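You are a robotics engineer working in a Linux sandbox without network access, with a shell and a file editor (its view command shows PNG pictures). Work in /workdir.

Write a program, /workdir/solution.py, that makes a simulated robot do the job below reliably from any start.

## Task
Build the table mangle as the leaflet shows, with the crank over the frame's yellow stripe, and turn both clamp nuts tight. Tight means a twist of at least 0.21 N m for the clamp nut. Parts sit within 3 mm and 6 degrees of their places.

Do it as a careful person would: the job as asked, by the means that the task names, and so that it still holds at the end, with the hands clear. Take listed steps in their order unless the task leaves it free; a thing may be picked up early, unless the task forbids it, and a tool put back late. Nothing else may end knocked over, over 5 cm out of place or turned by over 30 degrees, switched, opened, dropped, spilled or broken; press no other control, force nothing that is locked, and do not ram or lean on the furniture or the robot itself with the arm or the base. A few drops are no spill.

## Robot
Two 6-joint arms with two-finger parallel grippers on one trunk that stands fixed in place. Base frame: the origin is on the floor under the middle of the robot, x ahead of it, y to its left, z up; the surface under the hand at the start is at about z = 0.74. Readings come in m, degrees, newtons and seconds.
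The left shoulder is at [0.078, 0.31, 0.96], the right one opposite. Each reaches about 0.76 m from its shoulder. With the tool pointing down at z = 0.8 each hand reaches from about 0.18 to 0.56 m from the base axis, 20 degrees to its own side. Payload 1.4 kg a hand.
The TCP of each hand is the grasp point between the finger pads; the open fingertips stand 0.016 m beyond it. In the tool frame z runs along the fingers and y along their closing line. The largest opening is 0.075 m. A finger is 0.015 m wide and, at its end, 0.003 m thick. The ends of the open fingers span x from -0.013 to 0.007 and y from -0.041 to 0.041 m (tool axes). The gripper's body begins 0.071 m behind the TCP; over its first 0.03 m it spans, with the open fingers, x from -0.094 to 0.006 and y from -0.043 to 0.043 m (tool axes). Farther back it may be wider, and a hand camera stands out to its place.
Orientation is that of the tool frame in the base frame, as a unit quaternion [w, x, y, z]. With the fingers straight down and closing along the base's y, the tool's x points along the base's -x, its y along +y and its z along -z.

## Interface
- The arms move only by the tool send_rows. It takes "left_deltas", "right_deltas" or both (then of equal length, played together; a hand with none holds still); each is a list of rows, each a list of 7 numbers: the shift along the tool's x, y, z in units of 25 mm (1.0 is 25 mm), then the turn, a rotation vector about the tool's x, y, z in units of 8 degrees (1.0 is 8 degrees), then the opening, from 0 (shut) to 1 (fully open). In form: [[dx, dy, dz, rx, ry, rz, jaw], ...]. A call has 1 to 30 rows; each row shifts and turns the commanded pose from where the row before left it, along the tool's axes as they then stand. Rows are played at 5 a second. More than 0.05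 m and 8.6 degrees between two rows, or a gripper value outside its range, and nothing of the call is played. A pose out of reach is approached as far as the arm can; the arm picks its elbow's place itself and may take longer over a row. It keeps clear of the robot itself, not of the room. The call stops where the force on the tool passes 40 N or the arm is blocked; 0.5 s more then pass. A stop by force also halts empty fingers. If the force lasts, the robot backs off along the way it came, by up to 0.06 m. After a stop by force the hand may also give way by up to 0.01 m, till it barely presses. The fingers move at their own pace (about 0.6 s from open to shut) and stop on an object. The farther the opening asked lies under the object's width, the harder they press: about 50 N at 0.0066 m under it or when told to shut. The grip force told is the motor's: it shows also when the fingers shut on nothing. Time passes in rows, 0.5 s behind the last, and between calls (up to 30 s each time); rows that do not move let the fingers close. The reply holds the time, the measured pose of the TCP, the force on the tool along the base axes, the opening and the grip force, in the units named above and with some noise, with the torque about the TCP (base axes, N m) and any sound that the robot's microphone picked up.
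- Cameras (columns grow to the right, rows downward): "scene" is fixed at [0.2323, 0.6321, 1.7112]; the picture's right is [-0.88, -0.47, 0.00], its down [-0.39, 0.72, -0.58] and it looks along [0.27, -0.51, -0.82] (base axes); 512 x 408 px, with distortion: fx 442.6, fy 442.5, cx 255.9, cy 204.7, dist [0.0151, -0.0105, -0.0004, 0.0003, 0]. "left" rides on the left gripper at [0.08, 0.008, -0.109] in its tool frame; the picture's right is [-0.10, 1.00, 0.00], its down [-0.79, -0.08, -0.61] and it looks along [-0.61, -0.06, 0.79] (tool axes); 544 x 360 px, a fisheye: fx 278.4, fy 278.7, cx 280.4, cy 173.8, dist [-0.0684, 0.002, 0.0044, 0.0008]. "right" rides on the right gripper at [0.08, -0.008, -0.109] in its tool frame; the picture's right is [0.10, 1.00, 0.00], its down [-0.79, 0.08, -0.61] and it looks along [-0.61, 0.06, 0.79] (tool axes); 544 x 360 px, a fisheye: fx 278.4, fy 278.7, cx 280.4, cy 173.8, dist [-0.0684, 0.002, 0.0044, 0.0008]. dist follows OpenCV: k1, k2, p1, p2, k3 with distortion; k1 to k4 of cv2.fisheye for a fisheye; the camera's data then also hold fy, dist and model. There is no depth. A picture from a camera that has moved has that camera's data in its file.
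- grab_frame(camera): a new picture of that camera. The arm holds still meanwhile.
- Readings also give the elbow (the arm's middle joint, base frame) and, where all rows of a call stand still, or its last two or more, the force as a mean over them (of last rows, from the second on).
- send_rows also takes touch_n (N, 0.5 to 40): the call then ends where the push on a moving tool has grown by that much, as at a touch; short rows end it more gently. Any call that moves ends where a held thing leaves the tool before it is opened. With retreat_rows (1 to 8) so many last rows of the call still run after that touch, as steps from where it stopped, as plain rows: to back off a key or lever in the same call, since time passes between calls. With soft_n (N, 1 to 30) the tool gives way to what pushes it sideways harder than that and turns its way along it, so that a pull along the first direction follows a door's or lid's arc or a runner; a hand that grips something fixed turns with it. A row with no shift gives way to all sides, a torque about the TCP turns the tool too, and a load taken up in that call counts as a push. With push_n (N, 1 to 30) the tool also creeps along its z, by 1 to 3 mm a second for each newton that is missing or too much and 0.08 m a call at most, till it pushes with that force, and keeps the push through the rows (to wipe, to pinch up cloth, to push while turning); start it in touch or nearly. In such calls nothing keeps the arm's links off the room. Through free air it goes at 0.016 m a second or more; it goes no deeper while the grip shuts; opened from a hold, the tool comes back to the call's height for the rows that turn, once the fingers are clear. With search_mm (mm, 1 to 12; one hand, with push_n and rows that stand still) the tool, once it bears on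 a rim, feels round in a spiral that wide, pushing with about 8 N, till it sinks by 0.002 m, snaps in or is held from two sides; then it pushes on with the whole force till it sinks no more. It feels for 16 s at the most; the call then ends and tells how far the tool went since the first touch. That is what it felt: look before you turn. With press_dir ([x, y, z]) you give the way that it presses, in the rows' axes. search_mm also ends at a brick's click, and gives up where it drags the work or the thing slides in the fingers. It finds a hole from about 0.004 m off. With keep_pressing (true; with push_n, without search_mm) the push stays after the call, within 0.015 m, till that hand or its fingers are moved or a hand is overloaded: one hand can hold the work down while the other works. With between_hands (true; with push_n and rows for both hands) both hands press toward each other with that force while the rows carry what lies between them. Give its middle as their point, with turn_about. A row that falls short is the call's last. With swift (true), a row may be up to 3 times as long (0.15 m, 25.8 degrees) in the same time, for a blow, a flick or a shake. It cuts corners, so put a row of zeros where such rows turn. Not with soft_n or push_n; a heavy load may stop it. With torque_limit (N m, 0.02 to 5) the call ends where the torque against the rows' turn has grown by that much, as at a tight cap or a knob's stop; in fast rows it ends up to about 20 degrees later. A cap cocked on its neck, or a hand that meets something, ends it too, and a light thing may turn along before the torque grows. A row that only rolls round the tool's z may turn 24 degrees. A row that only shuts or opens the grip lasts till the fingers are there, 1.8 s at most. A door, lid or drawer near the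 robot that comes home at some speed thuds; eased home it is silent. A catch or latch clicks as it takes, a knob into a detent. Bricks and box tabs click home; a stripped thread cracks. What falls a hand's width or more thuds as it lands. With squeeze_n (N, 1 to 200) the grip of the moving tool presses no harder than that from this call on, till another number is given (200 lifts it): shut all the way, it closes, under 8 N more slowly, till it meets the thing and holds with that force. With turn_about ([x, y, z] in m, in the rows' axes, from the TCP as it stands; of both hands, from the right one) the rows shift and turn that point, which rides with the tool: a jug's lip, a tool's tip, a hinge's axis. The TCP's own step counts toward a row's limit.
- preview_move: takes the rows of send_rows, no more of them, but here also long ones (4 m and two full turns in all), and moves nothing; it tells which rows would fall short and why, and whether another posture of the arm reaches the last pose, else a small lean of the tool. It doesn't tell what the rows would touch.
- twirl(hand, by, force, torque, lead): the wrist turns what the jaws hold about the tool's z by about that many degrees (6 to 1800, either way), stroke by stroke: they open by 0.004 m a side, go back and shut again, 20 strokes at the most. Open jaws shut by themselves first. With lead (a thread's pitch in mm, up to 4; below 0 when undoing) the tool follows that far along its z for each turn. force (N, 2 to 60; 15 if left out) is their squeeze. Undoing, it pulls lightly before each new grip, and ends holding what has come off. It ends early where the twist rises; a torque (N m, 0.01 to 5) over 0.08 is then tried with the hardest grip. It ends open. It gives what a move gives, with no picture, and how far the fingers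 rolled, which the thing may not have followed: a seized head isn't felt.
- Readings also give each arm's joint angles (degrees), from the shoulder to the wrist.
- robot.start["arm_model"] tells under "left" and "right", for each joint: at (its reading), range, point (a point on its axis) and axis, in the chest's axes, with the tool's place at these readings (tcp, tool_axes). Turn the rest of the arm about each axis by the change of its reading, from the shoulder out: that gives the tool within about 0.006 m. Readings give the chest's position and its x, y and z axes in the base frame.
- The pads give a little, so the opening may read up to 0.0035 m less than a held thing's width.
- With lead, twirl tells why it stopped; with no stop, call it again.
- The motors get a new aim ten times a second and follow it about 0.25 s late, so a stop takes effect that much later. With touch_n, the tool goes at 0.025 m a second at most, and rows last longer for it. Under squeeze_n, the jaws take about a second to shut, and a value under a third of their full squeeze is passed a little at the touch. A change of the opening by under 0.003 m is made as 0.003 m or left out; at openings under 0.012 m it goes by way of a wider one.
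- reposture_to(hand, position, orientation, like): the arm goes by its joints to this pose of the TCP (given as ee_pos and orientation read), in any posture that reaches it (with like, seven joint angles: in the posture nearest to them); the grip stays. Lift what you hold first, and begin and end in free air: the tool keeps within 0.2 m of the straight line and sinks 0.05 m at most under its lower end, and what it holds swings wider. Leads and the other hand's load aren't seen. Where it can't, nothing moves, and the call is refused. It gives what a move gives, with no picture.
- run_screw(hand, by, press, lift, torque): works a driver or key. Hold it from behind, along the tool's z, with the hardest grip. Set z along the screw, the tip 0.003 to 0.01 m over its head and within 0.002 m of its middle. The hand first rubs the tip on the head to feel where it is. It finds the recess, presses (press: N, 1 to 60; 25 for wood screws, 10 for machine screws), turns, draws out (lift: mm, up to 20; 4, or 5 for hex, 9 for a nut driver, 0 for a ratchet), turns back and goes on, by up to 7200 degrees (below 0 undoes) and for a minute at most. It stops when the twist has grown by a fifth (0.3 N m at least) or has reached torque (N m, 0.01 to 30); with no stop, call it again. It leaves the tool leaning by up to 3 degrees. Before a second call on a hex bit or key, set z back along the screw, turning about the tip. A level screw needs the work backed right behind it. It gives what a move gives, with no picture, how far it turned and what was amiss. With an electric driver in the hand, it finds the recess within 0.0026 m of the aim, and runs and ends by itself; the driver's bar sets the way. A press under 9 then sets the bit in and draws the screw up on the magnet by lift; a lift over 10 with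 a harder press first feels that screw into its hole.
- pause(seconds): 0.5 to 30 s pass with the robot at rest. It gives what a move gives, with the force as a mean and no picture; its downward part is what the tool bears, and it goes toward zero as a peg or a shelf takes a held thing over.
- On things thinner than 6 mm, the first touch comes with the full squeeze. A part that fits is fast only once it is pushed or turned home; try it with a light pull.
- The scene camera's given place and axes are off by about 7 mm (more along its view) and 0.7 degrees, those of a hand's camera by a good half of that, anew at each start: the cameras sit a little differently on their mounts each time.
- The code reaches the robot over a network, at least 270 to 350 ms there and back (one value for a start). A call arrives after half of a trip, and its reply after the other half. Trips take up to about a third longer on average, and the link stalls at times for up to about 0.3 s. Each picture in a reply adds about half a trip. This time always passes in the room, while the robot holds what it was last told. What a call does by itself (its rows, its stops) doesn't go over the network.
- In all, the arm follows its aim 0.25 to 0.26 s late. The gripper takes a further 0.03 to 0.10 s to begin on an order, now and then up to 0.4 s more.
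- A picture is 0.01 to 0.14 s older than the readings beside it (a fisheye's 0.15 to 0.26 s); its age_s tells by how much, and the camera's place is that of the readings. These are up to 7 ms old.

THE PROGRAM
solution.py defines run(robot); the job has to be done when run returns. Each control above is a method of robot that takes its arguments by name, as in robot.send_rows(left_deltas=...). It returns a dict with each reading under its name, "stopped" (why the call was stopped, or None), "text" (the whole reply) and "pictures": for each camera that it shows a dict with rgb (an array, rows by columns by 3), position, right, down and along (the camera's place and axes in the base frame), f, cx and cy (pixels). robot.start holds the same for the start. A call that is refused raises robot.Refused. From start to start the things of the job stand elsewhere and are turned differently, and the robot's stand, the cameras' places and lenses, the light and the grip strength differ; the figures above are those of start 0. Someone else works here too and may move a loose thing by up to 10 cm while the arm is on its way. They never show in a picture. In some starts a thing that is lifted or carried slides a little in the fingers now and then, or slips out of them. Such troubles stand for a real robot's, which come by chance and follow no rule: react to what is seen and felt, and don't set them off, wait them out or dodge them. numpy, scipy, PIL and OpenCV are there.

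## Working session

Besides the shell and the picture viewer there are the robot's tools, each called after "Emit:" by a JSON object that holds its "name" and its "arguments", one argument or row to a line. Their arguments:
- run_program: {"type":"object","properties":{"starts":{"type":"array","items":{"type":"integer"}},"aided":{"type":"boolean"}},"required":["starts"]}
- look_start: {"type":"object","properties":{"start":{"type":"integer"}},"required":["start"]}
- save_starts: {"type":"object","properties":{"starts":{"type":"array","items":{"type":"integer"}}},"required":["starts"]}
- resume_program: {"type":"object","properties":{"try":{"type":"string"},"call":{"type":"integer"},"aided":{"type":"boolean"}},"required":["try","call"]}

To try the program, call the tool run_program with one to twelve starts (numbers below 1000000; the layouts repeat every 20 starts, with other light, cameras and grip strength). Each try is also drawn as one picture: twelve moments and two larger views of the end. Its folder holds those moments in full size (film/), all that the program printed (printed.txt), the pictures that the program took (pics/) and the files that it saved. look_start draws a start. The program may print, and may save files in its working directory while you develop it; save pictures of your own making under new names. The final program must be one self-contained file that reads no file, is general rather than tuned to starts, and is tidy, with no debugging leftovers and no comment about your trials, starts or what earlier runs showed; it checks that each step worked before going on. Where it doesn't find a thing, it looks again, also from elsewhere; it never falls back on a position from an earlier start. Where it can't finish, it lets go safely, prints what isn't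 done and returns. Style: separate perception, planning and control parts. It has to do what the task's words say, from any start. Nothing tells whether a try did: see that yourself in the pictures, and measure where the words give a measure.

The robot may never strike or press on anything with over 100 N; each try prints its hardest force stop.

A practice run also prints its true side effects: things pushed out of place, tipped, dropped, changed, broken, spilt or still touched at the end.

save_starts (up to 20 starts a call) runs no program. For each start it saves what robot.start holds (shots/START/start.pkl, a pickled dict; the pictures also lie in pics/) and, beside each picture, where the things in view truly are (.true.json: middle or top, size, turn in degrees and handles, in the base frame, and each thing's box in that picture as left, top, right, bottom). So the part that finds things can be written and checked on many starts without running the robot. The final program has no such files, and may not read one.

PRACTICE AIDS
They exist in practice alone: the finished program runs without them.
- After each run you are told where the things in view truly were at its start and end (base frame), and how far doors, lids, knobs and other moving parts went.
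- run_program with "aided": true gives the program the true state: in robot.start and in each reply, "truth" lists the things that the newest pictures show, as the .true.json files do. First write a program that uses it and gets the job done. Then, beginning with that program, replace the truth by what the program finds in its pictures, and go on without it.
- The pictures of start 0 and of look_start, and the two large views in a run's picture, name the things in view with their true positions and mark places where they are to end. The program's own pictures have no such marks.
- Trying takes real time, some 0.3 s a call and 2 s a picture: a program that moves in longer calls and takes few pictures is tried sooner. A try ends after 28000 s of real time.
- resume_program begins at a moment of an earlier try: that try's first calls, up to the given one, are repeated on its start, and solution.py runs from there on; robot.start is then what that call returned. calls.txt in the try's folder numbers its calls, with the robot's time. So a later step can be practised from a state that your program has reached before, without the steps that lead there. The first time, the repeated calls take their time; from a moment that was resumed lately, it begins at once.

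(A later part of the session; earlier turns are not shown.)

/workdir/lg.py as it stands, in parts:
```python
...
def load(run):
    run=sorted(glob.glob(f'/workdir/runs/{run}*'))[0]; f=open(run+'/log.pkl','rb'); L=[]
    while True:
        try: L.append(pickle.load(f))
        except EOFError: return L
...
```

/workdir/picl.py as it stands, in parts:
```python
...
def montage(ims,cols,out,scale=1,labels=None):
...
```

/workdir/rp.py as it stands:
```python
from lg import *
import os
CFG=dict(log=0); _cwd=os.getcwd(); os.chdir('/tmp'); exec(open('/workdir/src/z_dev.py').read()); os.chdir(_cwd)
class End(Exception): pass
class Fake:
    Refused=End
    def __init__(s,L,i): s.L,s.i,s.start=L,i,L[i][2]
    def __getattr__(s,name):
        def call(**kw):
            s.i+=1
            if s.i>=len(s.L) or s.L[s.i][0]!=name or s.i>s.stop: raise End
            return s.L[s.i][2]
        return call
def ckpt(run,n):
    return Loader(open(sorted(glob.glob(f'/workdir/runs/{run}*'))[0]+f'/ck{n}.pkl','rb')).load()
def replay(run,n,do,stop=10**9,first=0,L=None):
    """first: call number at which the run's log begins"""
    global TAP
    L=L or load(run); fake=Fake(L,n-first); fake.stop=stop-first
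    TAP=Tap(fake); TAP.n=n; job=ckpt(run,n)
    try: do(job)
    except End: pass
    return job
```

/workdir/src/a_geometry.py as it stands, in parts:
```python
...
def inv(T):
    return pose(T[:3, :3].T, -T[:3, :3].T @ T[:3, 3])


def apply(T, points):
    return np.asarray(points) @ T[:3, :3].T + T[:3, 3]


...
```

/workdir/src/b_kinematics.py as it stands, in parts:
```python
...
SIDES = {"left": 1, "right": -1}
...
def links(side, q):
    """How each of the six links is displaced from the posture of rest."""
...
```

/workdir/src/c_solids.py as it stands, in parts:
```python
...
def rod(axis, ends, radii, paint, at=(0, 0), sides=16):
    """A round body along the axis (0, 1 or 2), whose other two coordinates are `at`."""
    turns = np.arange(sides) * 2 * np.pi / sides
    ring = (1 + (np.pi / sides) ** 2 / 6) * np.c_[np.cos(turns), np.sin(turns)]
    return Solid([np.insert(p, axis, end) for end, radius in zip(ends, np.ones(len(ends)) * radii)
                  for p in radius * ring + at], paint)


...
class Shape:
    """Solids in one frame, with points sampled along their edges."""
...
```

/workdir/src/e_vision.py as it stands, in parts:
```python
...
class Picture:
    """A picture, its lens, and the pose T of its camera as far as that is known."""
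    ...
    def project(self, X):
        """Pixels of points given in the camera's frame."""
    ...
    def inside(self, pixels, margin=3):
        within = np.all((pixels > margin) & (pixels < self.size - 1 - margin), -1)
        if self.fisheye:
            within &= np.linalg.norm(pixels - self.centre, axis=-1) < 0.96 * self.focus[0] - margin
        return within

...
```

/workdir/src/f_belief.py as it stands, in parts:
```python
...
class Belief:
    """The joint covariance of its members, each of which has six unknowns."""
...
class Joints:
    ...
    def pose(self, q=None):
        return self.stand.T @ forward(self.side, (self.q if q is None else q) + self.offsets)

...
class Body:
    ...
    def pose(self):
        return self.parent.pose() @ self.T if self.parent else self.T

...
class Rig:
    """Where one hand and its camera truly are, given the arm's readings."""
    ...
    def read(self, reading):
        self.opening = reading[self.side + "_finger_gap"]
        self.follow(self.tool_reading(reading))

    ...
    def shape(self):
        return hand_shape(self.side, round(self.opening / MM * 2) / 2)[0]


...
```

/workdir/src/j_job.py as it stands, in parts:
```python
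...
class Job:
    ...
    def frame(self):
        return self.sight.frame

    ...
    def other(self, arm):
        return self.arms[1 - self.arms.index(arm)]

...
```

Emit:
{"name": "run_program", "arguments": {
  "starts": [15,18,19,31,21,29,28,23],
  "aided": true
}}

```text
start 15: the program ran to its end; ended at 1521 s after 519 calls; force stops 0; side effects: none; picture: runs/035_start15/film.png
truly, at the start (base frame, m): mangle frame middle [0.51, 0.115, 0.836], turned -175.0 degrees; crank roller middle [0.482, 0.358, 0.759], turned 2.0 degrees; pressure roller middle [0.447, 0.446, 0.766], turned 2.0 degrees; drip pan middle [0.473, 0.574, 0.75], turned 22.0 degrees; mangle top bar middle [0.591, -0.146, 0.768], turned 161.0 degrees; bearing block middle [0.309, 0.21, 0.753], turned 139.0 degrees; feed board middle [0.479, -0.262, 0.758], turned -22.0 degrees; rubber spring middle [0.28, 0.096, 0.748], turned -1.0 degrees; bearing block middle [0.35, -0.067, 0.753], turned 27.0 degrees; feed board middle [0.507, -0.193, 0.758], turned -22.0 degrees; rubber spring middle [0.574, 0.257, 0.748], turned 52.0 degrees; clamp nut middle [0.333, 0.102, 0.747], turned -170.0 degrees; clamp nut middle [0.318, 0.008, 0.747], turned -138.0 degrees; ribbed board middle [0.511, -0.184, 0.747], turned -112.0 degrees; roller rest middle [0.448, 0.411, 0.754], turned -88.0 degrees
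truly, at the end (base frame, m): mangle frame middle [0.418, 0.106, 0.836], turned 93.0 degrees; crank roller middle [0.436, 0.14, 0.825], turned 93.0 degrees; pressure roller middle [0.418, 0.105, 0.86], turned -87.0 degrees; drip pan middle [0.418, 0.106, 0.762], turned -87.0 degrees; mangle top bar middle [0.418, 0.106, 0.922], turned -87.0 degrees; feed board middle [0.475, 0.108, 0.826], turned 93.0 degrees; bearing block middle [0.424, -0.005, 0.886], turned -87.0 degrees; feed board middle [0.362, 0.102, 0.826], turned 93.0 degrees; clamp nut middle [0.446, -0.003, 0.929], turned -166.0 degrees; clamp nut middle [0.318, 0.008, 0.747], turned -138.0 degrees; roller rest middle [0.448, 0.41, 0.754], turned -89.0 degrees; ribbed board middle [0.511, -0.184, 0.747], turned -112.0 degrees
[60 184s] SETBACK the fingers didn't get round a clamp nut
[85 268s] STOPPED stopped in row 24 (right hand): the arm was blocked; the commanded pose is now the measure
[117 370s] STOPPED stopped in row 30 (left hand): the arm was blocked; the commanded pose is now the measured
[136 425s] STOPPED stopped in row 14 (left hand): the arm was blocked; the commanded pose is now the measured
[502 1457s] SETBACK the right arm was stopped: out of reach
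[503 1458s] SETBACK the right arm was stopped: out of reach
[507 1478s] SETBACK the left arm was stopped: out of reach
[514 1504s] SETBACK the right arm was stopped: out of reach
[515 1505s] SETBACK the right arm was stopped: out of reach
[516 1506s] SETBACK the right arm was stopped: out of reach
[518 1515s] SETBACK the right arm was stopped: out of reach
the right arm was stopped: out of reach
[519 1521s] NOTE fitted 11 tight 0
[519 1521s] end, cpu 111

start 18: the program ran to its end; ended at 788 s after 288 calls; force stops 0; side effects: none; picture: runs/035_start18/film.png
truly, at the start (base frame, m): mangle frame middle [0.63, -0.041, 0.836], turned -72.0 degrees; crank roller middle [0.621, 0.178, 0.759], turned 0.0 degrees; pressure roller middle [0.588, 0.267, 0.766], turned 0.0 degrees; drip pan middle [0.56, 0.437, 0.75], turned -3.0 degrees; mangle top bar middle [0.604, -0.301, 0.767], turned -169.0 degrees; bearing block middle [0.44, 0.02, 0.753], turned 74.0 degrees; feed board middle [0.544, -0.469, 0.758], turned 10.0 degrees; rubber spring middle [0.478, -0.144, 0.748], turned -130.0 degrees; bearing block middle [0.482, -0.066, 0.753], turned 177.0 degrees; feed board middle [0.531, -0.395, 0.758], turned 10.0 degrees; rubber spring middle [0.562, -0.222, 0.748], turned -94.0 degrees; clamp nut middle [0.432, 0.132, 0.747], turned 27.0 degrees; clamp nut middle [0.411, -0.209, 0.747], turned 81.0 degrees; ribbed board middle [0.529, -0.385, 0.747], turned -80.0 degrees; roller rest middle [0.588, 0.232, 0.754], turned -90.0 degrees
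truly, at the end (base frame, m): mangle frame middle [0.476, -0.003, 0.836], turned -91.0 degrees; crank roller middle [0.621, 0.179, 0.759], turned 0.0 degrees; pressure roller middle [0.588, 0.268, 0.766], turned 0.0 degrees; drip pan middle [0.482, -0.003, 0.765], turned -89.0 degrees; mangle top bar middle [0.604, -0.301, 0.767], turned -169.0 degrees; bearing block middle [0.427, 0.275, 0.754], turned 90.0 degrees; feed board middle [0.544, -0.469, 0.758], turned 10.0 degrees; feed board middle [0.531, -0.395, 0.758], turned 10.0 degrees; rubber spring middle [0.562, -0.222, 0.748], turned -94.0 degrees; clamp nut middle [0.428, 0.2, 0.747], turned 42.0 degrees; clamp nut middle [0.425, -0.225, 0.747], turned 6.0 degrees; ribbed board middle [0.529, -0.385, 0.747], turned -80.0 degrees
[144 412s] STOPPED stopped in row 28 (left hand): the held thing left the tool; the commanded pose is now the
[144 412s] SETBACK the left arm was stopped: stopped in row 28 (left hand): the held thing left the tool; the
[163 454s] NOTE drip 0.49/0.49?? 306,-15,89° BAD
[169 472s] NOTE drip 0.00/0.33? LOST
[169 472s] SETBACK not found: drip pan
[190 519s] NOTE drip 0.00/0.32?? LOST
[196 537s] NOTE drip 0.00/0.36?? LOST
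[196 537s] SETBACK not found: drip pan
[217 587s] NOTE drip 0.00/0.37?? LOST
[223 606s] NOTE drip 0.00/0.41?? LOST
[223 606s] SETBACK not found: drip pan
[244 657s] NOTE drip 0.00/0.43?? LOST
[250 676s] NOTE drip 0.00/0.44? LOST
[250 676s] SETBACK not found: drip pan
[269 720s] NOTE drip 0.48/0.40?? 328,-15 BAD
[274 734s] NOTE drip 0.46/0.34? 310,-15,89° BAD
[279 759s] SETBACK the fingers didn't close on a drip pan
[285 779s] SETBACK the fingers didn't close on a drip pan
the fingers didn't close on a drip pan
[288 788s] NOTE fitted 0 tight 0
[288 788s] end, cpu 142

start 19: the program ran to its end; ended at 743 s after 247 calls; force stops 0; side effects: none; picture: runs/035_start19/film.png
truly, at the start (base frame, m): mangle frame middle [0.567, -0.079, 0.836], turned -92.0 degrees; crank roller middle [0.526, 0.13, 0.759], turned 2.0 degrees; pressure roller middle [0.49, 0.217, 0.766], turned 2.0 degrees; drip pan middle [0.452, 0.364, 0.75], turned -143.0 degrees; mangle top bar middle [0.477, -0.365, 0.768], turned 23.0 degrees; bearing block middle [0.359, -0.218, 0.753], turned -44.0 degrees; feed board middle [0.54, -0.512, 0.758], turned 23.0 degrees; rubber spring middle [0.682, -0.175, 0.748], turned -116.0 degrees; bearing block middle [0.328, 0.075, 0.753], turned -40.0 degrees; feed board middle [0.51, -0.443, 0.758], turned 23.0 degrees; rubber spring middle [0.437, -0.1, 0.748], turned -23.0 degrees; clamp nut middle [0.357, -0.055, 0.747], turned 33.0 degrees; clamp nut middle [0.419, -0.038, 0.747], turned 44.0 degrees; ribbed board middle [0.506, -0.434, 0.747], turned -67.0 degrees; roller rest middle [0.491, 0.182, 0.754], turned -88.0 degrees
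truly, at the end (base frame, m): mangle frame middle [0.436, -0.034, 0.836], turned -92.0 degrees; crank roller middle [0.417, -0.065, 0.814], turned -92.0 degrees; pressure roller middle [0.436, -0.033, 0.86], turned -92.0 degrees; drip pan middle [0.436, -0.033, 0.762], turned 88.0 degrees; mangle top bar middle [0.477, -0.365, 0.768], turned 23.0 degrees; bearing block middle [0.433, -0.144, 0.886], turned -91.0 degrees; feed board middle [0.54, -0.512, 0.758], turned 23.0 degrees; rubber spring middle [0.325, -0.547, 0.748], turned -131.0 degrees; bearing block middle [0.328, 0.075, 0.753], turned -40.0 degrees; feed board middle [0.51, -0.443, 0.758], turned 23.0 degrees; rubber spring middle [0.324, 0.154, 0.748], turned 19.0 degrees; clamp nut middle [0.423, -0.273, 0.747], turned 33.0 degrees; ribbed board middle [0.506, -0.434, 0.747], turned -67.0 degrees; roller rest middle [0.491, 0.183, 0.754], turned -88.0 degrees
[26 52s] NOTE ribbe 0.47/0.35? 29,-0,-90° BAD
[35 100s] NOTE feed 0.52/0.49,0.45?? 460,0,67° BAD
[246 738s] SETBACK no way to bring a bearing block
[246 738s] SETBACK no way to bring a bearing block
[246 738s] SETBACK no way to bring a bearing block
[246 738s] SETBACK no way to bring a bearing block
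[246 738s] SETBACK no way to bring a bearing block
[246 738s] SETBACK no way to bring a bearing block
[246 738s] SETBACK no way to bring a bearing block
no way to bring a bearing block
[247 743s] NOTE fitted 4 tight 0
[247 743s] end, cpu 95

start 31: the program ran to its end; ended at 1744 s after 605 calls; force stops 0; side effects: none; picture: runs/035_start31/film.png
truly, at the start (base frame, m): mangle frame middle [0.553, -0.055, 0.836], turned -99.0 degrees; crank roller middle [0.497, 0.193, 0.759], turned 2.0 degrees; pressure roller middle [0.461, 0.281, 0.766], turned 2.0 degrees; drip pan middle [0.509, 0.451, 0.75], turned -47.0 degrees; mangle top bar middle [0.543, -0.336, 0.768], turned -3.0 degrees; bearing block middle [0.277, -0.009, 0.753], turned -152.0 degrees; feed board middle [0.534, -0.496, 0.758], turned -3.0 degrees; rubber spring middle [0.377, 0.004, 0.748], turned 9.0 degrees; bearing block middle [0.349, 0.054, 0.753], turned 10.0 degrees; feed board middle [0.538, -0.421, 0.758], turned -3.0 degrees; rubber spring middle [0.364, -0.08, 0.748], turned 121.0 degrees; clamp nut middle [0.417, -0.055, 0.747], turned -150.0 degrees; clamp nut middle [0.311, -0.103, 0.747], turned 41.0 degrees; roller rest middle [0.462, 0.246, 0.754], turned -88.0 degrees; ribbed board middle [0.539, -0.411, 0.747], turned -93.0 degrees
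truly, at the end (base frame, m): mangle frame middle [0.43, -0.007, 0.836], turned -92.0 degrees; crank roller middle [0.412, -0.039, 0.81], turned -92.0 degrees; pressure roller middle [0.431, -0.008, 0.86], turned -92.0 degrees; drip pan middle [0.431, -0.007, 0.762], turned -92.0 degrees; mangle top bar middle [0.431, -0.008, 0.922], turned 88.0 degrees; bearing block middle [0.427, -0.118, 0.885], turned 88.0 degrees; feed board middle [0.487, -0.009, 0.826], turned 88.0 degrees; bearing block middle [0.435, 0.103, 0.885], turned 88.0 degrees; feed board middle [0.374, -0.006, 0.826], turned 88.0 degrees; rubber spring middle [0.428, -0.118, 0.898], turned 70.0 degrees; clamp nut middle [0.449, -0.118, 0.923], turned 159.0 degrees; clamp nut middle [0.412, 0.103, 0.923], turned 40.0 degrees; ribbed board middle [0.539, -0.411, 0.747], turned -93.0 degrees; roller rest middle [0.462, 0.246, 0.754], turned -88.0 degrees
[585 1696s] STOPPED stopped in row 1 (left hand): the held thing left the tool; the commanded pose is now the 
[585 1696s] SETBACK the left arm was stopped: stopped in row 1 (left hand): the held thing left the tool; the 
None
[605 1744s] NOTE fitted 12 tight 2
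[605 1744s] end, cpu 86

start 21: the program ran to its end; ended at 2063 s after 707 calls; force stops 0; side effects: none; picture: runs/035_start21/film.png
truly, at the start (base frame, m): mangle frame middle [0.637, 0.041, 0.836], turned -75.0 degrees; crank roller middle [0.568, 0.268, 0.759], turned 3.0 degrees; pressure roller middle [0.531, 0.355, 0.766], turned 3.0 degrees; drip pan middle [0.643, 0.475, 0.75], turned 170.0 degrees; mangle top bar middle [0.483, -0.225, 0.768], turned 24.0 degrees; bearing block middle [0.484, 0.035, 0.753], turned 69.0 degrees; feed board middle [0.547, -0.372, 0.758], turned 24.0 degrees; rubber spring middle [0.491, 0.114, 0.748], turned 0.0 degrees; bearing block middle [0.42, -0.079, 0.753], turned 124.0 degrees; feed board middle [0.517, -0.303, 0.758], turned 24.0 degrees; rubber spring middle [0.384, -0.011, 0.748], turned -128.0 degrees; clamp nut middle [0.441, 0.094, 0.747], turned -164.0 degrees; clamp nut middle [0.432, 0.148, 0.747], turned -84.0 degrees; ribbed board middle [0.513, -0.294, 0.747], turned -66.0 degrees; roller rest middle [0.533, 0.32, 0.754], turned -87.0 degrees
truly, at the end (base frame, m): mangle frame middle [0.433, 0.031, 0.836], turned -90.0 degrees; crank roller middle [0.414, -0.001, 0.815], turned -90.0 degrees; pressure roller middle [0.434, 0.031, 0.86], turned -90.0 degrees; drip pan middle [0.433, 0.031, 0.762], turned 90.0 degrees; mangle top bar middle [0.433, 0.03, 0.922], turned 90.0 degrees; bearing block middle [0.433, 0.141, 0.885], turned 90.0 degrees; feed board middle [0.49, 0.031, 0.826], turned 90.0 degrees; bearing block middle [0.434, -0.079, 0.885], turned 90.0 degrees; feed board middle [0.377, 0.03, 0.826], turned 90.0 degrees; rubber spring middle [0.434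, -0.079, 0.898], turned -94.0 degrees; clamp nut middle [0.456, -0.079, 0.923], turned 164.0 degrees; clamp nut middle [0.411, 0.141, 0.923], turned -106.0 degrees; ribbed board middle [0.513, -0.294, 0.747], turned -66.0 degrees; roller rest middle [0.533, 0.32, 0.754], turned -87.0 degrees
[222 649s] SETBACK the fingers didn't get round a pressure roller
[418 1201s] SETBACK the right arm was stopped: out of reach
None
[707 2062s] NOTE fitted 12 tight 2
[707 2062s] end, cpu 105

start 29: the program ran to its end; ended at 1808 s after 627 calls; force stops 0; side effects: none; picture: runs/035_start29/film.png
truly, at the start (base frame, m): mangle frame middle [0.532, -0.087, 0.836], turned -80.0 degrees; crank roller middle [0.514, 0.122, 0.759], turned 0.0 degrees; pressure roller middle [0.48, 0.21, 0.766], turned 0.0 degrees; drip pan middle [0.537, 0.384, 0.75], turned -114.0 degrees; mangle top bar middle [0.511, -0.362, 0.768], turned -171.0 degrees; bearing block middle [0.353, -0.123, 0.753], turned 81.0 degrees; feed board middle [0.445, -0.53, 0.758], turned 4.0 degrees; rubber spring middle [0.32, -0.059, 0.748], turned -98.0 degrees; bearing block middle [0.314, -0.269, 0.753], turned -174.0 degrees; feed board middle [0.439, -0.455, 0.758], turned 4.0 degrees; rubber spring middle [0.486, -0.283, 0.748], turned 26.0 degrees; clamp nut middle [0.326, 0.039, 0.747], turned 102.0 degrees; clamp nut middle [0.317, -0.215, 0.747], turned 48.0 degrees; roller rest middle [0.481, 0.175, 0.754], turned -90.0 degrees; ribbed board middle [0.438, -0.445, 0.747], turned -86.0 degrees
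truly, at the end (base frame, m): mangle frame middle [0.428, -0.052, 0.836], turned -91.0 degrees; crank roller middle [0.41, -0.084, 0.81], turned -91.0 degrees; pressure roller middle [0.428, -0.051, 0.86], turned -91.0 degrees; drip pan middle [0.427, -0.051, 0.762], turned 89.0 degrees; mangle top bar middle [0.427, -0.052, 0.922], turned -91.0 degrees; bearing block middle [0.43, 0.059, 0.885], turned -91.0 degrees; feed board middle [0.484, -0.053, 0.826], turned 89.0 degrees; rubber spring middle [0.43, 0.058, 0.898], turned -38.0 degrees; bearing block middle [0.426, -0.162, 0.885], turned -91.0 degrees; feed board middle [0.372, -0.052, 0.826], turned 89.0 degrees; rubber spring middle [0.426, -0.163, 0.898], turned 26.0 degrees; clamp nut middle [0.407, 0.059, 0.923], turned 93.0 degrees; clamp nut middle [0.448, -0.162, 0.923], turned 4.0 degrees; ribbed board middle [0.438, -0.445, 0.747], turned -86.0 degrees; roller rest middle [0.48, 0.176, 0.754], turned -89.0 degrees
[255 758s] SETBACK a rubber spring isn't where it was
None
[627 1808s] NOTE fitted 12 tight 2
[627 1808s] end, cpu 112

start 28: the program ran to its end; ended at 641 s after 203 calls; force stops 1, the hardest at 45 N; side effects: none; picture: runs/035_start28/film.png
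truly, at the start (base frame, m): mangle frame middle [0.483, 0.002, 0.836], turned 115.0 degrees; crank roller middle [0.458, 0.224, 0.759], turned 1.0 degrees; pressure roller middle [0.424, 0.312, 0.766], turned 1.0 degrees; drip pan middle [0.535, 0.436, 0.75], turned 170.0 degrees; mangle top bar middle [0.488, -0.232, 0.768], turned 169.0 degrees; bearing block middle [0.244, 0.152, 0.753], turned 108.0 degrees; feed board middle [0.384, -0.394, 0.758], turned -16.0 degrees; rubber spring middle [0.251, -0.195, 0.748], turned -61.0 degrees; bearing block middle [0.293, 0.083, 0.753], turned -65.0 degrees; feed board middle [0.405, -0.322, 0.758], turned -16.0 degrees; rubber spring middle [0.324, -0.031, 0.748], turned 103.0 degrees; clamp nut middle [0.23, -0.305, 0.747], turned -11.0 degrees; clamp nut middle [0.318, -0.081, 0.747], turned 156.0 degrees; ribbed board middle [0.408, -0.312, 0.747], turned -106.0 degrees; roller rest middle [0.425, 0.277, 0.754], turned -89.0 degrees
truly, at the end (base frame, m): mangle frame middle [0.425, 0.015, 0.836], turned 93.0 degrees; crank roller middle [0.458, 0.224, 0.759], turned 1.0 degrees; pressure roller middle [0.424, 0.312, 0.766], turned 1.0 degrees; drip pan middle [0.311, 0.453, 0.75], turned 166.0 degrees; mangle top bar middle [0.488, -0.232, 0.768], turned 169.0 degrees; bearing block middle [0.251, 0.0, 0.754], turned 0.0 degrees; feed board middle [0.384, -0.394, 0.758], turned -16.0 degrees; rubber spring middle [0.251, -0.195, 0.748], turned -61.0 degrees; bearing block middle [0.301, 0.027, 0.754], turned 0.0 degrees; feed board middle [0.405, -0.322, 0.758], turned -16.0 degrees; rubber spring middle [0.324, -0.031, 0.748], turned 103.0 degrees; clamp nut middle [0.23, -0.305, 0.747], turned -11.0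 degrees; clamp nut middle [0.318, -0.081, 0.747], turned 156.0 degrees; ribbed board middle [0.408, -0.312, 0.747], turned -106.0 degrees; roller rest middle [0.425, 0.277, 0.754], turned -89.0 degrees
[82 243s] SETBACK a drip pan has moved
[105 323s] SETBACK the drip pan doesn't come up to its rim
[131 406s] STOPPED stopped in row 4 (left hand): the force on the tool passed its limit at 45 N (the readings
[131 406s] SETBACK the left arm was stopped: stopped in row 4 (left hand): the force on the tool passed its l
[161 507s] SETBACK the drip pan doesn't come up to its rim
[171 534s] SETBACK a drip pan has moved
[192 609s] SETBACK the drip pan doesn't come up to its rim
[202 637s] SETBACK a drip pan has moved
a drip pan has moved
[203 640s] NOTE fitted 0 tight 0
[203 640s] end, cpu 72

start 23: the program ran to its end; ended at 1063 s after 365 calls; force stops 0; side effects: none; picture: runs/035_start23/film.png
truly, at the start (base frame, m): mangle frame middle [0.59, 0.053, 0.836], turned -95.0 degrees; crank roller middle [0.557, 0.258, 0.759], turned 2.0 degrees; pressure roller middle [0.661, 0.553, 0.76], turned 158.0 degrees; drip pan middle [0.621, 0.432, 0.75], turned -176.0 degrees; mangle top bar middle [0.561, -0.22, 0.767], turned 19.0 degrees; bearing block middle [0.398, 0.164, 0.753], turned 170.0 degrees; feed board middle [0.519, -0.397, 0.758], turned 13.0 degrees; rubber spring middle [0.672, -0.119, 0.748], turned 46.0 degrees; bearing block middle [0.381, 0.0, 0.753], turned -79.0 degrees; feed board middle [0.501, -0.324, 0.758], turned 13.0 degrees; rubber spring middle [0.449, -0.021, 0.748], turned -18.0 degrees; clamp nut middle [0.455, -0.102, 0.747], turned -3.0 degrees; clamp nut middle [0.454, 0.172, 0.747], turned 29.0 degrees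; ribbed board middle [0.499, -0.314, 0.747], turned -77.0 degrees; roller rest middle [0.523, 0.311, 0.754], turned -88.0 degrees
truly, at the end (base frame, m): mangle frame middle [0.427, 0.018, 0.836], turned -90.0 degrees; crank roller middle [0.408, -0.014, 0.814], turned -90.0 degrees; pressure roller middle [0.427, 0.019, 0.86], turned 90.0 degrees; drip pan middle [0.426, 0.017, 0.762], turned 90.0 degrees; mangle top bar middle [0.561, -0.22, 0.767], turned 19.0 degrees; bearing block middle [0.428, -0.092, 0.886], turned -90.0 degrees; feed board middle [0.519, -0.397, 0.758], turned 13.0 degrees; rubber spring middle [0.427, -0.092, 0.899], turned 33.0 degrees; bearing block middle [0.426, 0.128, 0.886], turned -90.0 degrees; feed board middle [0.37, 0.017, 0.826], turned 90.0 degrees; rubber spring middle [0.425, 0.128, 0.899], turned 12.0 degrees; clamp nut middle [0.424, -0.498, 0.747], turned -63.0 degrees; clamp nut middle [0.404, 0.501, 0.747], turned 73.0 degrees; ribbed board middle [0.499, -0.314, 0.747], turned -77.0 degrees; roller rest middle [0.523, 0.311, 0.754], turned -88.0 degrees
[34 94s] NOTE feed 0.59/0.57,0.56?? 184,-1,78° BAD
[130 370s] SETBACK a drip pan has moved
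[330 960s] SETBACK the fingers didn't close on a feed board
[336 978s] SETBACK the fingers didn't close on a feed board
[342 996s] SETBACK the fingers didn't close on a feed board
[348 1013s] SETBACK the fingers didn't close on a feed board
[352 1022s] SETBACK a feed board has moved
[356 1037s] SETBACK the fingers didn't close on a feed board
[362 1054s] SETBACK the fingers didn't close on a feed board
the fingers didn't close on a feed board
[365 1063s] NOTE fitted 8 tight 0
[365 1063s] end, cpu 98
```

```bash
cd /workdir; grep -v "spot . frame True" runs/035_start15/dev.txt | awk '/^\[49[0-9] |^\[5[01][0-9] /' | sed -E 's/ +/ /g; s/ fr \[.*//' | grep -v "TEXT stops so far: [0-9]*$" | cut -c1-200 | head -50
```

```text
[490 1421s] spot l clamp nut True sc 0.57 n 128 su 0.2 err [1.9 0.9 2.1]
[491 1425s] rest [-1.6 0.6 -8.8]
[492 1428s] rest [-1.3 -1.1 1.3]
[493 1432s] home [-0.7 -0.3 1.2]
[494 1432s] spot l clamp nut True sc 0.44 n 130 su 0.2 / sc 0.45 n 132 su 0.3 err [0.9 1.6 1.6]
[494 1432s] offset [0.6 1.5] ends [0.2 0.6 1.5] [0.2 0.6 1.5]
[494 1432s] let_go left frame
[496 1436s] jaws left 33.9 F 0.0
[498 1438s] spot l clamp nut True sc 0.45 n 131 su 0.9 / sc 0.47 n 132 su 0.6 err [0.1 0.9 3.2]
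[498 1438s] offset [1.5 3.2] ends [-0.4 1.4 3.2] [-0.4 1.4 3.2]
[498 1438s] spot l clamp nut True sc 0.45 n 131 su 0.9 / sc 0.47 n 132 su 0.6 err [0.1 0.9 3.2]
[498 1438s] DONE clamp nut (array([-110.3, -22.3, 189. ]), -79, 0) (array([-92.6, 105. , 7. ]), -51, 0)
[498 1438s] ===== fit_part clamp nut
[498 1438s] take clamp nut right (45, 0, 0) cost 2.8
[502 1457s] TEXT right hand out of reach, approached as far as the arm can: row 19 (row 19: the arm would meet the robot's body; short by 0.004 m and 1.0 degrees) | stops so far: 3
[502 1457s] SETBACK the right arm was stopped: out of reach
[502 1457s] ===== fit_part clamp nut
[502 1457s] take clamp nut left (-15, 0, 0) cost 5.8
[503 1458s] TEXT right hand out of reach, approached as far as the arm can: row 2 (row 2: the arm would meet the robot's body; short by 0.009 m and 1.0 degrees) | stops so far: 3
[503 1458s] SETBACK the right arm was stopped: out of reach
[503 1458s] ===== fit_part clamp nut
[503 1458s] take clamp nut left (45, 0, 0) cost 5.8
[507 1478s] TEXT left hand out of reach, approached as far as the arm can: row 14 (row 14: the arm would meet the robot's body; short by 0.006 m and 2.0 degrees) | stops so far: 3
[507 1478s] SETBACK the left arm was stopped: out of reach
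[507 1478s] ===== fit_part clamp nut
[507 1478s] take clamp nut right (45, 0, 0) cost 6.8
[513 1502s] spot r clamp nut True sc 0.51 n 134 su 1.8 / sc 0.49 n 131 su 0.4 err [1.4 1.3 0.8]
[514 1504s] TEXT right hand out of reach, approached as far as the arm can: row 1 (row 1: the arm would meet the robot's body; short by 0.004 m and 1.0 degrees) | stops so far: 3
[514 1504s] SETBACK the right arm was stopped: out of reach
[514 1504s] ===== fit_part clamp nut
[514 1504s] take clamp nut left (45, 0, 0) cost 9.7
[515 1505s] TEXT right hand out of reach, approached as far as the arm can: row 1 (row 1: the arm would meet the robot's body; short by 0.006 m and 1.0 degrees) | stops so far: 3
[515 1505s] SETBACK the right arm was stopped: out of reach
[515 1505s] ===== fit_part clamp nut
[515 1505s] take clamp nut left (-15, 0, 0) cost 9.9
[516 1506s] TEXT right hand out of reach, approached as far as the arm can: row 2 (row 2: the arm would meet the robot's body; short by 0.008 m and 1.0 degrees) | stops so far: 3
[516 1506s] SETBACK the right arm was stopped: out of reach
[516 1506s] ===== fit_part clamp nut
[516 1506s] take clamp nut right (45, 0, 0) cost 11.1
[518 1515s] TEXT right hand out of reach, approached as far as the arm can: row 7 (row 7: the arm would meet the robot's body; short by 0.012 m and 2.0 degrees) | stops so far: 3
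[518 1515s] SETBACK the right arm was stopped: out of reach
[519 1521s] NOTE fitted 11 tight 0
[519 1521s] end, cpu 111
```

```bash
cd /workdir && grep -v "spot . frame True" runs/035_start15/dev.txt | awk '/^\[(5[3-9]|6[01]|8[0-7]|11[2-9]|13[3-9]) /' | sed -E 's/ +/ /g; s/ fr \[.*//' | grep -v "TEXT stops so far: [0-9]*$" | cut -c1-180 | head -50; grep -h "out of reach" runs/035_start21/dev.txt | cut -c1-220
```

```text
[53 153s] spot l bearing block True sc 0.61 n 99 su 1.2 err [ 2.5 0.1 -0.4]
[53 153s] ===== carry clamp nut left (15, 0, 0) cost 0.8
[53 153s] take clamp nut left (15, 0, 0) cost 0.8
[57 169s] spot l clamp nut True sc 0.51 n 139 su 0.4 / sc 0.51 n 139 su 0.3 err [-0.4 -0.6 0.6]
[58 175s] TEXT the left forearm leant on something, up to 6 N
[59 179s] TEXT the left forearm leant on something, up to 7 N
[60 184s] TEXT the left forearm leant on something, up to 9 N
[60 184s] align 2 calls, miss [ 2.3 -4. 3. ]
[60 184s] SETBACK the fingers didn't get round a clamp nut
[60 184s] ===== place_frame
[60 184s] ===== carry clamp nut right (15, 0, 0) cost 0.8
[60 184s] take clamp nut right (15, 0, 0) cost 0.8
[61 193s] TEXT the left forearm leant on something, up to 5 N
[84 261s] jaws right 14.0 F 54.9
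[84 261s] haul
[85 268s] STOPPED stopped in row 24 (right hand): the arm was blocked; the commanded pose is now the measured one
[85 268s] TEXT stops so far: 1 | stopped in row 24 (right hand): the arm was blocked; the commanded pose is now the measured one
[87 271s] jaws right 42.0 F 0.0
[116 362s] jaws left 13.9 F 54.9 right 13.9 F 54.6
[116 362s] haul
[117 370s] STOPPED stopped in row 30 (left hand): the arm was blocked; the commanded pose is now the measured one
[117 370s] TEXT stops so far: 2 | stopped in row 30 (left hand): the arm was blocked; the commanded pose is now the measured one
[119 373s] jaws left 42.3 F 0.0 right 41.7 F 0.1
[135 421s] jaws left 13.9 F 54.3 right 13.9 F 55.1
[135 421s] haul
[136 425s] STOPPED stopped in row 14 (left hand): the arm was blocked; the commanded pose is now the measured one
[136 425s] TEXT stops so far: 3 | stopped in row 14 (left hand): the arm was blocked; the commanded pose is now the measured one
[138 429s] jaws left 41.9 F 0.0 right 41.9 F 0.0
[418 1201s] TEXT right hand out of reach, approached as far as the arm can: row 14 (row 14: the arm would meet the other arm; short by 0.009 m and 2.0 degrees) | the right forearm leant on something, up to 4 N
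[418 1201s] SETBACK the right arm was stopped: out of reach
```

```bash
cd /workdir && cat > s2.py <<'E'
exec(open('rp.py').read())
TAP=None
def near(run,ck,ns,side):
    L=load(run); j=ckpt(run,ck); arm=j.arms[side=='right']; other=j.other(arm)
    for n in ns:
        r=L[n][2]; arm.read(r); other.read(r); q=arm.joints.q; print(n,'q',q,'tcp',arm.hand.pose()[:3,3]*1e3, 'other q',other.joints.q, [l for l in r['text'].split('\n') if 'lean' in l or 'meet' in l][:1])
        ch=links(side,q+arm.joints.offsets)
        pts=apply(j.frame.pose(),[[e*.11,s*.022,z] for e in (1,-1) for s in (1,-1) for z in (.192,)])
        H=arm.hand.pose(); k=np.argsort(np.linalg.norm(pts-H[:3,3],axis=1))[:2]
        print('    studs in tool',*apply(inv(H),pts[k])*1e3,' in link3 rel J5',*(apply(inv(arm.joints.stand.T@ch[3]),pts[k])-[.265,0,.25])*1e3)
near('035_start15',53,(57,58,59,60),'left')
E
python s2.py; grep -h "leant" runs/0[23]*/dev.txt | wc -l; grep "leant" runs/0[23]*/dev.txt | cut -c1-130 | head -30
```

```text
13
runs/032_start4/dev.txt:[94 265s] TEXT the left forearm leant on something, up to 9 N
runs/032_start4/dev.txt:[95 269s] TEXT the left forearm leant on something, up to 4 N
runs/032_start4/dev.txt:[96 274s] TEXT the left forearm leant on something, up to 10 N | stops so far: 1 | stopped in row 22 (left
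runs/032_start4/dev.txt:[97 281s] TEXT the left forearm leant on something, up to 7 N | stops so far: 1
runs/034_start15/dev.txt:[94 282s] TEXT the left forearm leant on something, up to 4 N
runs/034_start15/dev.txt:[95 286s] TEXT the left forearm leant on something, up to 6 N
runs/035_start15/dev.txt:[58 175s] TEXT the left forearm leant on something, up to 6 N
runs/035_start15/dev.txt:[59 179s] TEXT the left forearm leant on something, up to 7 N
runs/035_start15/dev.txt:[60 184s] TEXT the left forearm leant on something, up to 9 N
runs/035_start15/dev.txt:[61 193s] TEXT the left forearm leant on something, up to 5 N
runs/035_start21/dev.txt:[410 1179s] TEXT the right forearm leant on something, up to 6 N
runs/035_start21/dev.txt:[411 1183s] TEXT the right forearm leant on something, up to 6 N
runs/035_start21/dev.txt:[418 1201s] TEXT right hand out of reach, approached as far as the arm can: row 14 (row 14: the arm wouldTraceback (most recent call last):
  File "/workdir/s2.py", line 11, in <module>
    near('035_start15',53,(57,58,59,60),'left')
    ~~~~^^^^^^^^^^^^^^^^^^^^^^^^^^^^^^^^^^^^^^^
  File "/workdir/s2.py", line 6, in near
    r=L[n][2]; arm.read(r); other.read(r); q=arm.joints.q; print(n,'q',q,'tcp',arm.hand.pose()[:3,3]*1e3, 'other q',other.joints.q, [l for l in r['text'].split('\n') if 'lean' in l or 'meet' in l][:1])
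               ~~~~~~~~^^^
  File "/workdir/src/f_belief.py", line 138, in read
    self.opening = reading[self.side + "_finger_gap"]
                   ~~~~~~~^^^^^^^^^^^^^^^^^^^^^^^^^^^
KeyError: 'left_finger_gap'
```

```bash
cd /workdir && cat > s2.py <<'E'
exec(open('rp.py').read())
TAP=None
def cks(run): return sorted(int(f.split('ck')[-1][:-4]) for f in glob.glob(f'runs/{run}/ck*.pkl'))
def near(run,ns,side):
    L=load(run)
    j=ckpt(run,max(c for c in cks(run) if c<ns[0])); arm=j.arms[side=='right']; other=j.other(arm)
    for n in ns:
        r=L[n][2]
        if L[n][0]!='send_rows': continue
        arm.read(r); other.read(r); q=arm.joints.q; print(run,n,'q',q,'tcp',arm.hand.pose()[:3,3]*1e3, 'other q',other.joints.q,other.hand.pose()[:3,3]*1e3)
        ch=links(side,q+arm.joints.offsets)
        pts=apply(j.frame.pose(),[[e*.11,s*.022,z] for e in (1,-1) for s in (1,-1) for z in (.192,)])
        H=arm.hand.pose(); k=np.argsort(np.linalg.norm(pts-H[:3,3],axis=1))[:2]
        print('    studs in tool',*apply(inv(H),pts[k])*1e3,' in link3 rel J5',*(apply(inv(arm.joints.stand.T@ch[3]),pts[k])-[.265,0,.25])*1e3)
if __name__=='__main__':
    near('035_start15',(58,60),'left'); near('034_start15',(94,95),'left'); near('035_start21',(410,411,418),'right')
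E
python s2.py; grep -v "spot . frame True" runs/035_start21/dev.txt | awk '/^\[(40[3-9]|41[0-9]) /' | sed -E 's/ +/ /g; s/ fr \[.*//' | cut -c1-140; grep -v "spot . frame True" runs/032_start4/dev.txt | awk '/^\[(89|9[0-7]) /' | sed -E 's/ +/ /g; s/ fr \[.*//' | cut -c1-140
```

```text
035_start15 58 q [-36.5  29.4 119.4  21.5 -10.1 -51.9] tcp [336.4 100.5 765. ] other q [-28.    0.2  86.4  78.1  -0.    0.4] [ 301.  -425.6 1048.4]
    studs in tool [ -19.2   66.4 -166.4] [ -61.4   70.3 -154.6]  in link3 rel J5 [ 37.7  58.7 -12.7] [ 66.4  25.7 -17.5]
035_start15 60 q [-36.6  29.7 119.2  21.8 -10.4 -52.1] tcp [334.9 100.5 763.6] other q [-28.    0.2  86.3  78.2  -0.    0.3] [ 301.1 -425.6 1048.6]
    studs in tool [ -19.2   66.3 -168.4] [ -61.5   70.3 -156.7]  in link3 rel J5 [ 37.8  58.8 -11. ] [ 66.6  25.8 -15.6]
034_start15 94 q [-36.2  29.2 120.6  18.1  -8.  -36.9] tcp [335.8 102.1 762.1] other q [-28.2   0.8  86.2  77.5   0.9   0.6] [ 307.  -427.2 1048. ]
    studs in tool [ -39.1   69.3 -164.9] [ -80.8   61.6 -153.2]  in link3 rel J5 [ 38.5  56.6 -11.6] [ 66.8  23.5 -17.5]
034_start15 95 q [-36.4  29.2 120.5  18.4  -7.8 -37.1] tcp [334.7 102.6 761.9] other q [-28.2   0.8  86.1  77.5   0.9   0.6] [ 307.  -427.3 1048.2]
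    studs in tool [ -38.4   70.2 -165.2] [ -80.2   62.8 -153.8]  in link3 rel J5 [ 38.7  57.8 -11.2] [ 67.1  24.7 -17. ]
035_start21 410 q [33.  50.6 61.3 47.  25.1 53.4] tcp [488.6  23.8 854.5] other q [-56.6   6.4 101.4  48.3  34.   50.7] [310.6  14.5 986.6]
    studs in tool [  48.1   28.5 -120.1] [-141.7   30.5   -8.7]  in link3 rel J5 [-78.6 -32.5 -64.9] [  34.2  151.7 -106.7]
035_start21 411 q [33.2 50.3 61.8 46.2 25.2 53.4] tcp [488.6  25.7 854.8] other q [-56.6   6.5 101.2  48.6  34.   50.8] [310.6  14.6 986.6]
    studs in tool [  48.9   28.3 -121.2] [-140.1   29.4   -8.6]  in link3 rel J5 [-78.8 -33.6 -64.3] [  34.   150.3 -107.2]
035_start21 418 q [33.2 53.6 52.9 54.1 26.1 53.9] tcp [489.9  28.9 866.3] other q [-56.3   6.5 101.3  49.3  34.   50.7] [310.   18.9 985.1]
    studs in tool [  58.7   34.  -111.4] [-131.4   32.6   -0.6]  in link3 rel J5 [-88.8 -33.3 -75.8] [  25.5  150.6 -114.3]
[403 1162s] home [0.1 0.7 3.4] [1.5 0.7 1.7]
[404 1162s] spot r feed board True sc 0.68 n 162 su 1.9 err [-0.3 1.1 -0.9]
[405 1162s] spot l feed board True sc 0.64 n 62 su 2.0 err [ 0.1 0.6 -0.2]
[405 1162s] offset [1.7 3.9] ends [0.3 0.4 2.8] [0.3 1.7 3.9]
[406 1169s] turn_to left feed board
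[408 1173s] spot r feed board True sc 0.47 n 165 su 0.5 / sc 0.44 n 166 su 1.1 err [ 1.2 -0.6 -0.4]
[409 1173s] spot l feed board True sc 0.53 n 58 su 1.9 / sc 0.76 n 59 su 1.0 mo [ 0. 1.3 -3.3 3.2 1. 0.4] err [-0.2 -0.7 -3.6]
[410 1179s] TEXT the right forearm leant on something, up to 6 N
[411 1183s] TEXT the right forearm leant on something, up to 6 N
[411 1183s] align 2 calls, miss [0.1 0.1 0.8] [0.2 0.2 0.2]
[412 1183s] spot r feed board True sc 0.49 n 163 su 2.0 / sc 0.55 n 163 su 0.9 mo [ 2.6 -1.1 3.1 1.7 -1.2 -0.4] err [ 1. 0.2 -1.6]
[413 1183s] spot l feed board False sc 0.32 n 59 su 3.8 mo [ 2.9 0.4 -1.6 1.6 0.3 -0. ] / sc 0.00 n 0 su 0.0 err [ 1. 0.3 -1.7]
[414 1187s] rest [6.5 0.7 4.3] [5.8 0.7 2.8]
[415 1190s] rub [ 7.7 -1.2 3.1] [ 5.4 -1.2 2.9]
[416 1194s] rub [ 6.7 -1.2 2.2] [ 6.3 -1.2 3.4]
[417 1197s] rub [ 9.8 -1.8 2.6] [ 4.1 -1.8 3.2]
[418 1201s] TEXT right hand out of reach, approached as far as the arm can: row 14 (row 14: the arm would meet the other arm; short by 0.009
[418 1201s] SETBACK the right arm was stopped: out of reach
[418 1201s] put_aside right
[419 1205s] set_down right right (30, 0, -4) cost 0.4
[90 249s] spot l drip pan True sc 0.53 n 295 su 1.5 / sc 0.54 n 293 su 0.8 err [0.3 4.5 1.5]
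[92 258s] align 2 calls, miss [-1.1 1.9 -2.1] [-1.9 1.9 -0.8]
[93 258s] spot l drip pan True sc 0.60 n 296 su 3.6 mo [ 0.8 0.1 0.5 -0. -0.8 0.1] / sc 0.62 n 296 su 0.5 err [1. 3.8 2. ]
[94 265s] TEXT the left forearm leant on something, up to 9 N
[95 269s] TEXT the left forearm leant on something, up to 4 N
[95 269s] rub [ 0. -2.9 0.4] [ 0.6 -2.9 -1.8]
[96 274s] STOPPED stopped in row 22 (left hand): the arm was blocked (forearm on something outside); the commanded pose is now the measured 
[96 274s] TEXT the left forearm leant on something, up to 10 N | stops so far: 1 | stopped in row 22 (left hand): the arm was blocked (forea
[96 274s] SETBACK the left arm was stopped: stopped in row 22 (left hand): the arm was blocked (forearm on something outside); the commanded
[96 274s] put_aside left
[96 274s] set_down left
[97 281s] TEXT the left forearm leant on something, up to 7 N | stops so far: 1
```

```bash
cd /workdir && cat src/c_solids.py | sed -n 1,104p | grep -n "^def \|^class \|\"\"\"" ; cat > s3.py <<'E'
exec(open('s2.py').read().split("if __name__")[0])
W=Shape([rod(0,(235,345),30,"bulk",(0,250),sides=12)])
def wire(im,pic,shape,T,s,col):
    for sol in shape.solids:
        for a,b,_,_ in sol.edges:
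            p=pic.project(apply(T,np.linspace(sol.points[a] if np.ndim(a)==0 else a,sol.points[b] if np.ndim(b)==0 else b,6)))
            cv2.polylines(im,[np.round((p+.5)*s*4).astype('i4')],False,col,1,cv2.LINE_AA,2)
ims=[]
for st in (0,3,7,12,15,9):
    d=pickle.load(open(f'shots/{st}/start.pkl','rb')); B=Belief(); pic=Picture(d['pictures']['scene'])
    for side in SIDES:
        rig=Rig(B,side,d); ch=links(side,rig.joints.q); C=inv(pic.T); c=pic.project(apply(C@ch[3],[.28,0,.25]))
        if not pic.inside(c,30): continue
        s=5; im=cv2.resize((255*(pic.rgb/255)**.55).astype('u1'),None,fx=s,fy=s,interpolation=cv2.INTER_CUBIC)
        wire(im,pic,W,C@ch[3],s,(255,0,255)); r=int(.11*pic.focus[0]/np.linalg.norm(apply(C@ch[3],[.28,0,.25]))*s)
        x,y=(c*s).astype(int); ims.append(cv2.resize(im[max(y-r,0):y+r,max(x-r,0):x+r],(400,400)))
montage(ims[:8],4,'v/a.png',1)
E
python s3.py
```

```text
16:class Solid:
17:    """The convex hull of some points (mm). The edges of "bulk" are too rough to be looked for."""
34:def box(xs, ys, zs, paint):
38:def plate(xs, outline, paint):
39:    """A convex outline in y and z, drawn out along x."""
43:def rod(axis, ends, radii, paint, at=(0, 0), sides=16):
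44:    """A round body along the axis (0, 1 or 2), whose other two coordinates are `at`."""
51:def hole(radius, height, at=(0, 0)):
55:class Shape:
56:    """Solids in one frame, with points sampled along their edges."""
82:        """A lower bound of the distance to the nearest of the points, up to `most`."""
88:        """Inverse depth (0 for a miss), paint and face normal that rays from the eye meet."""
```

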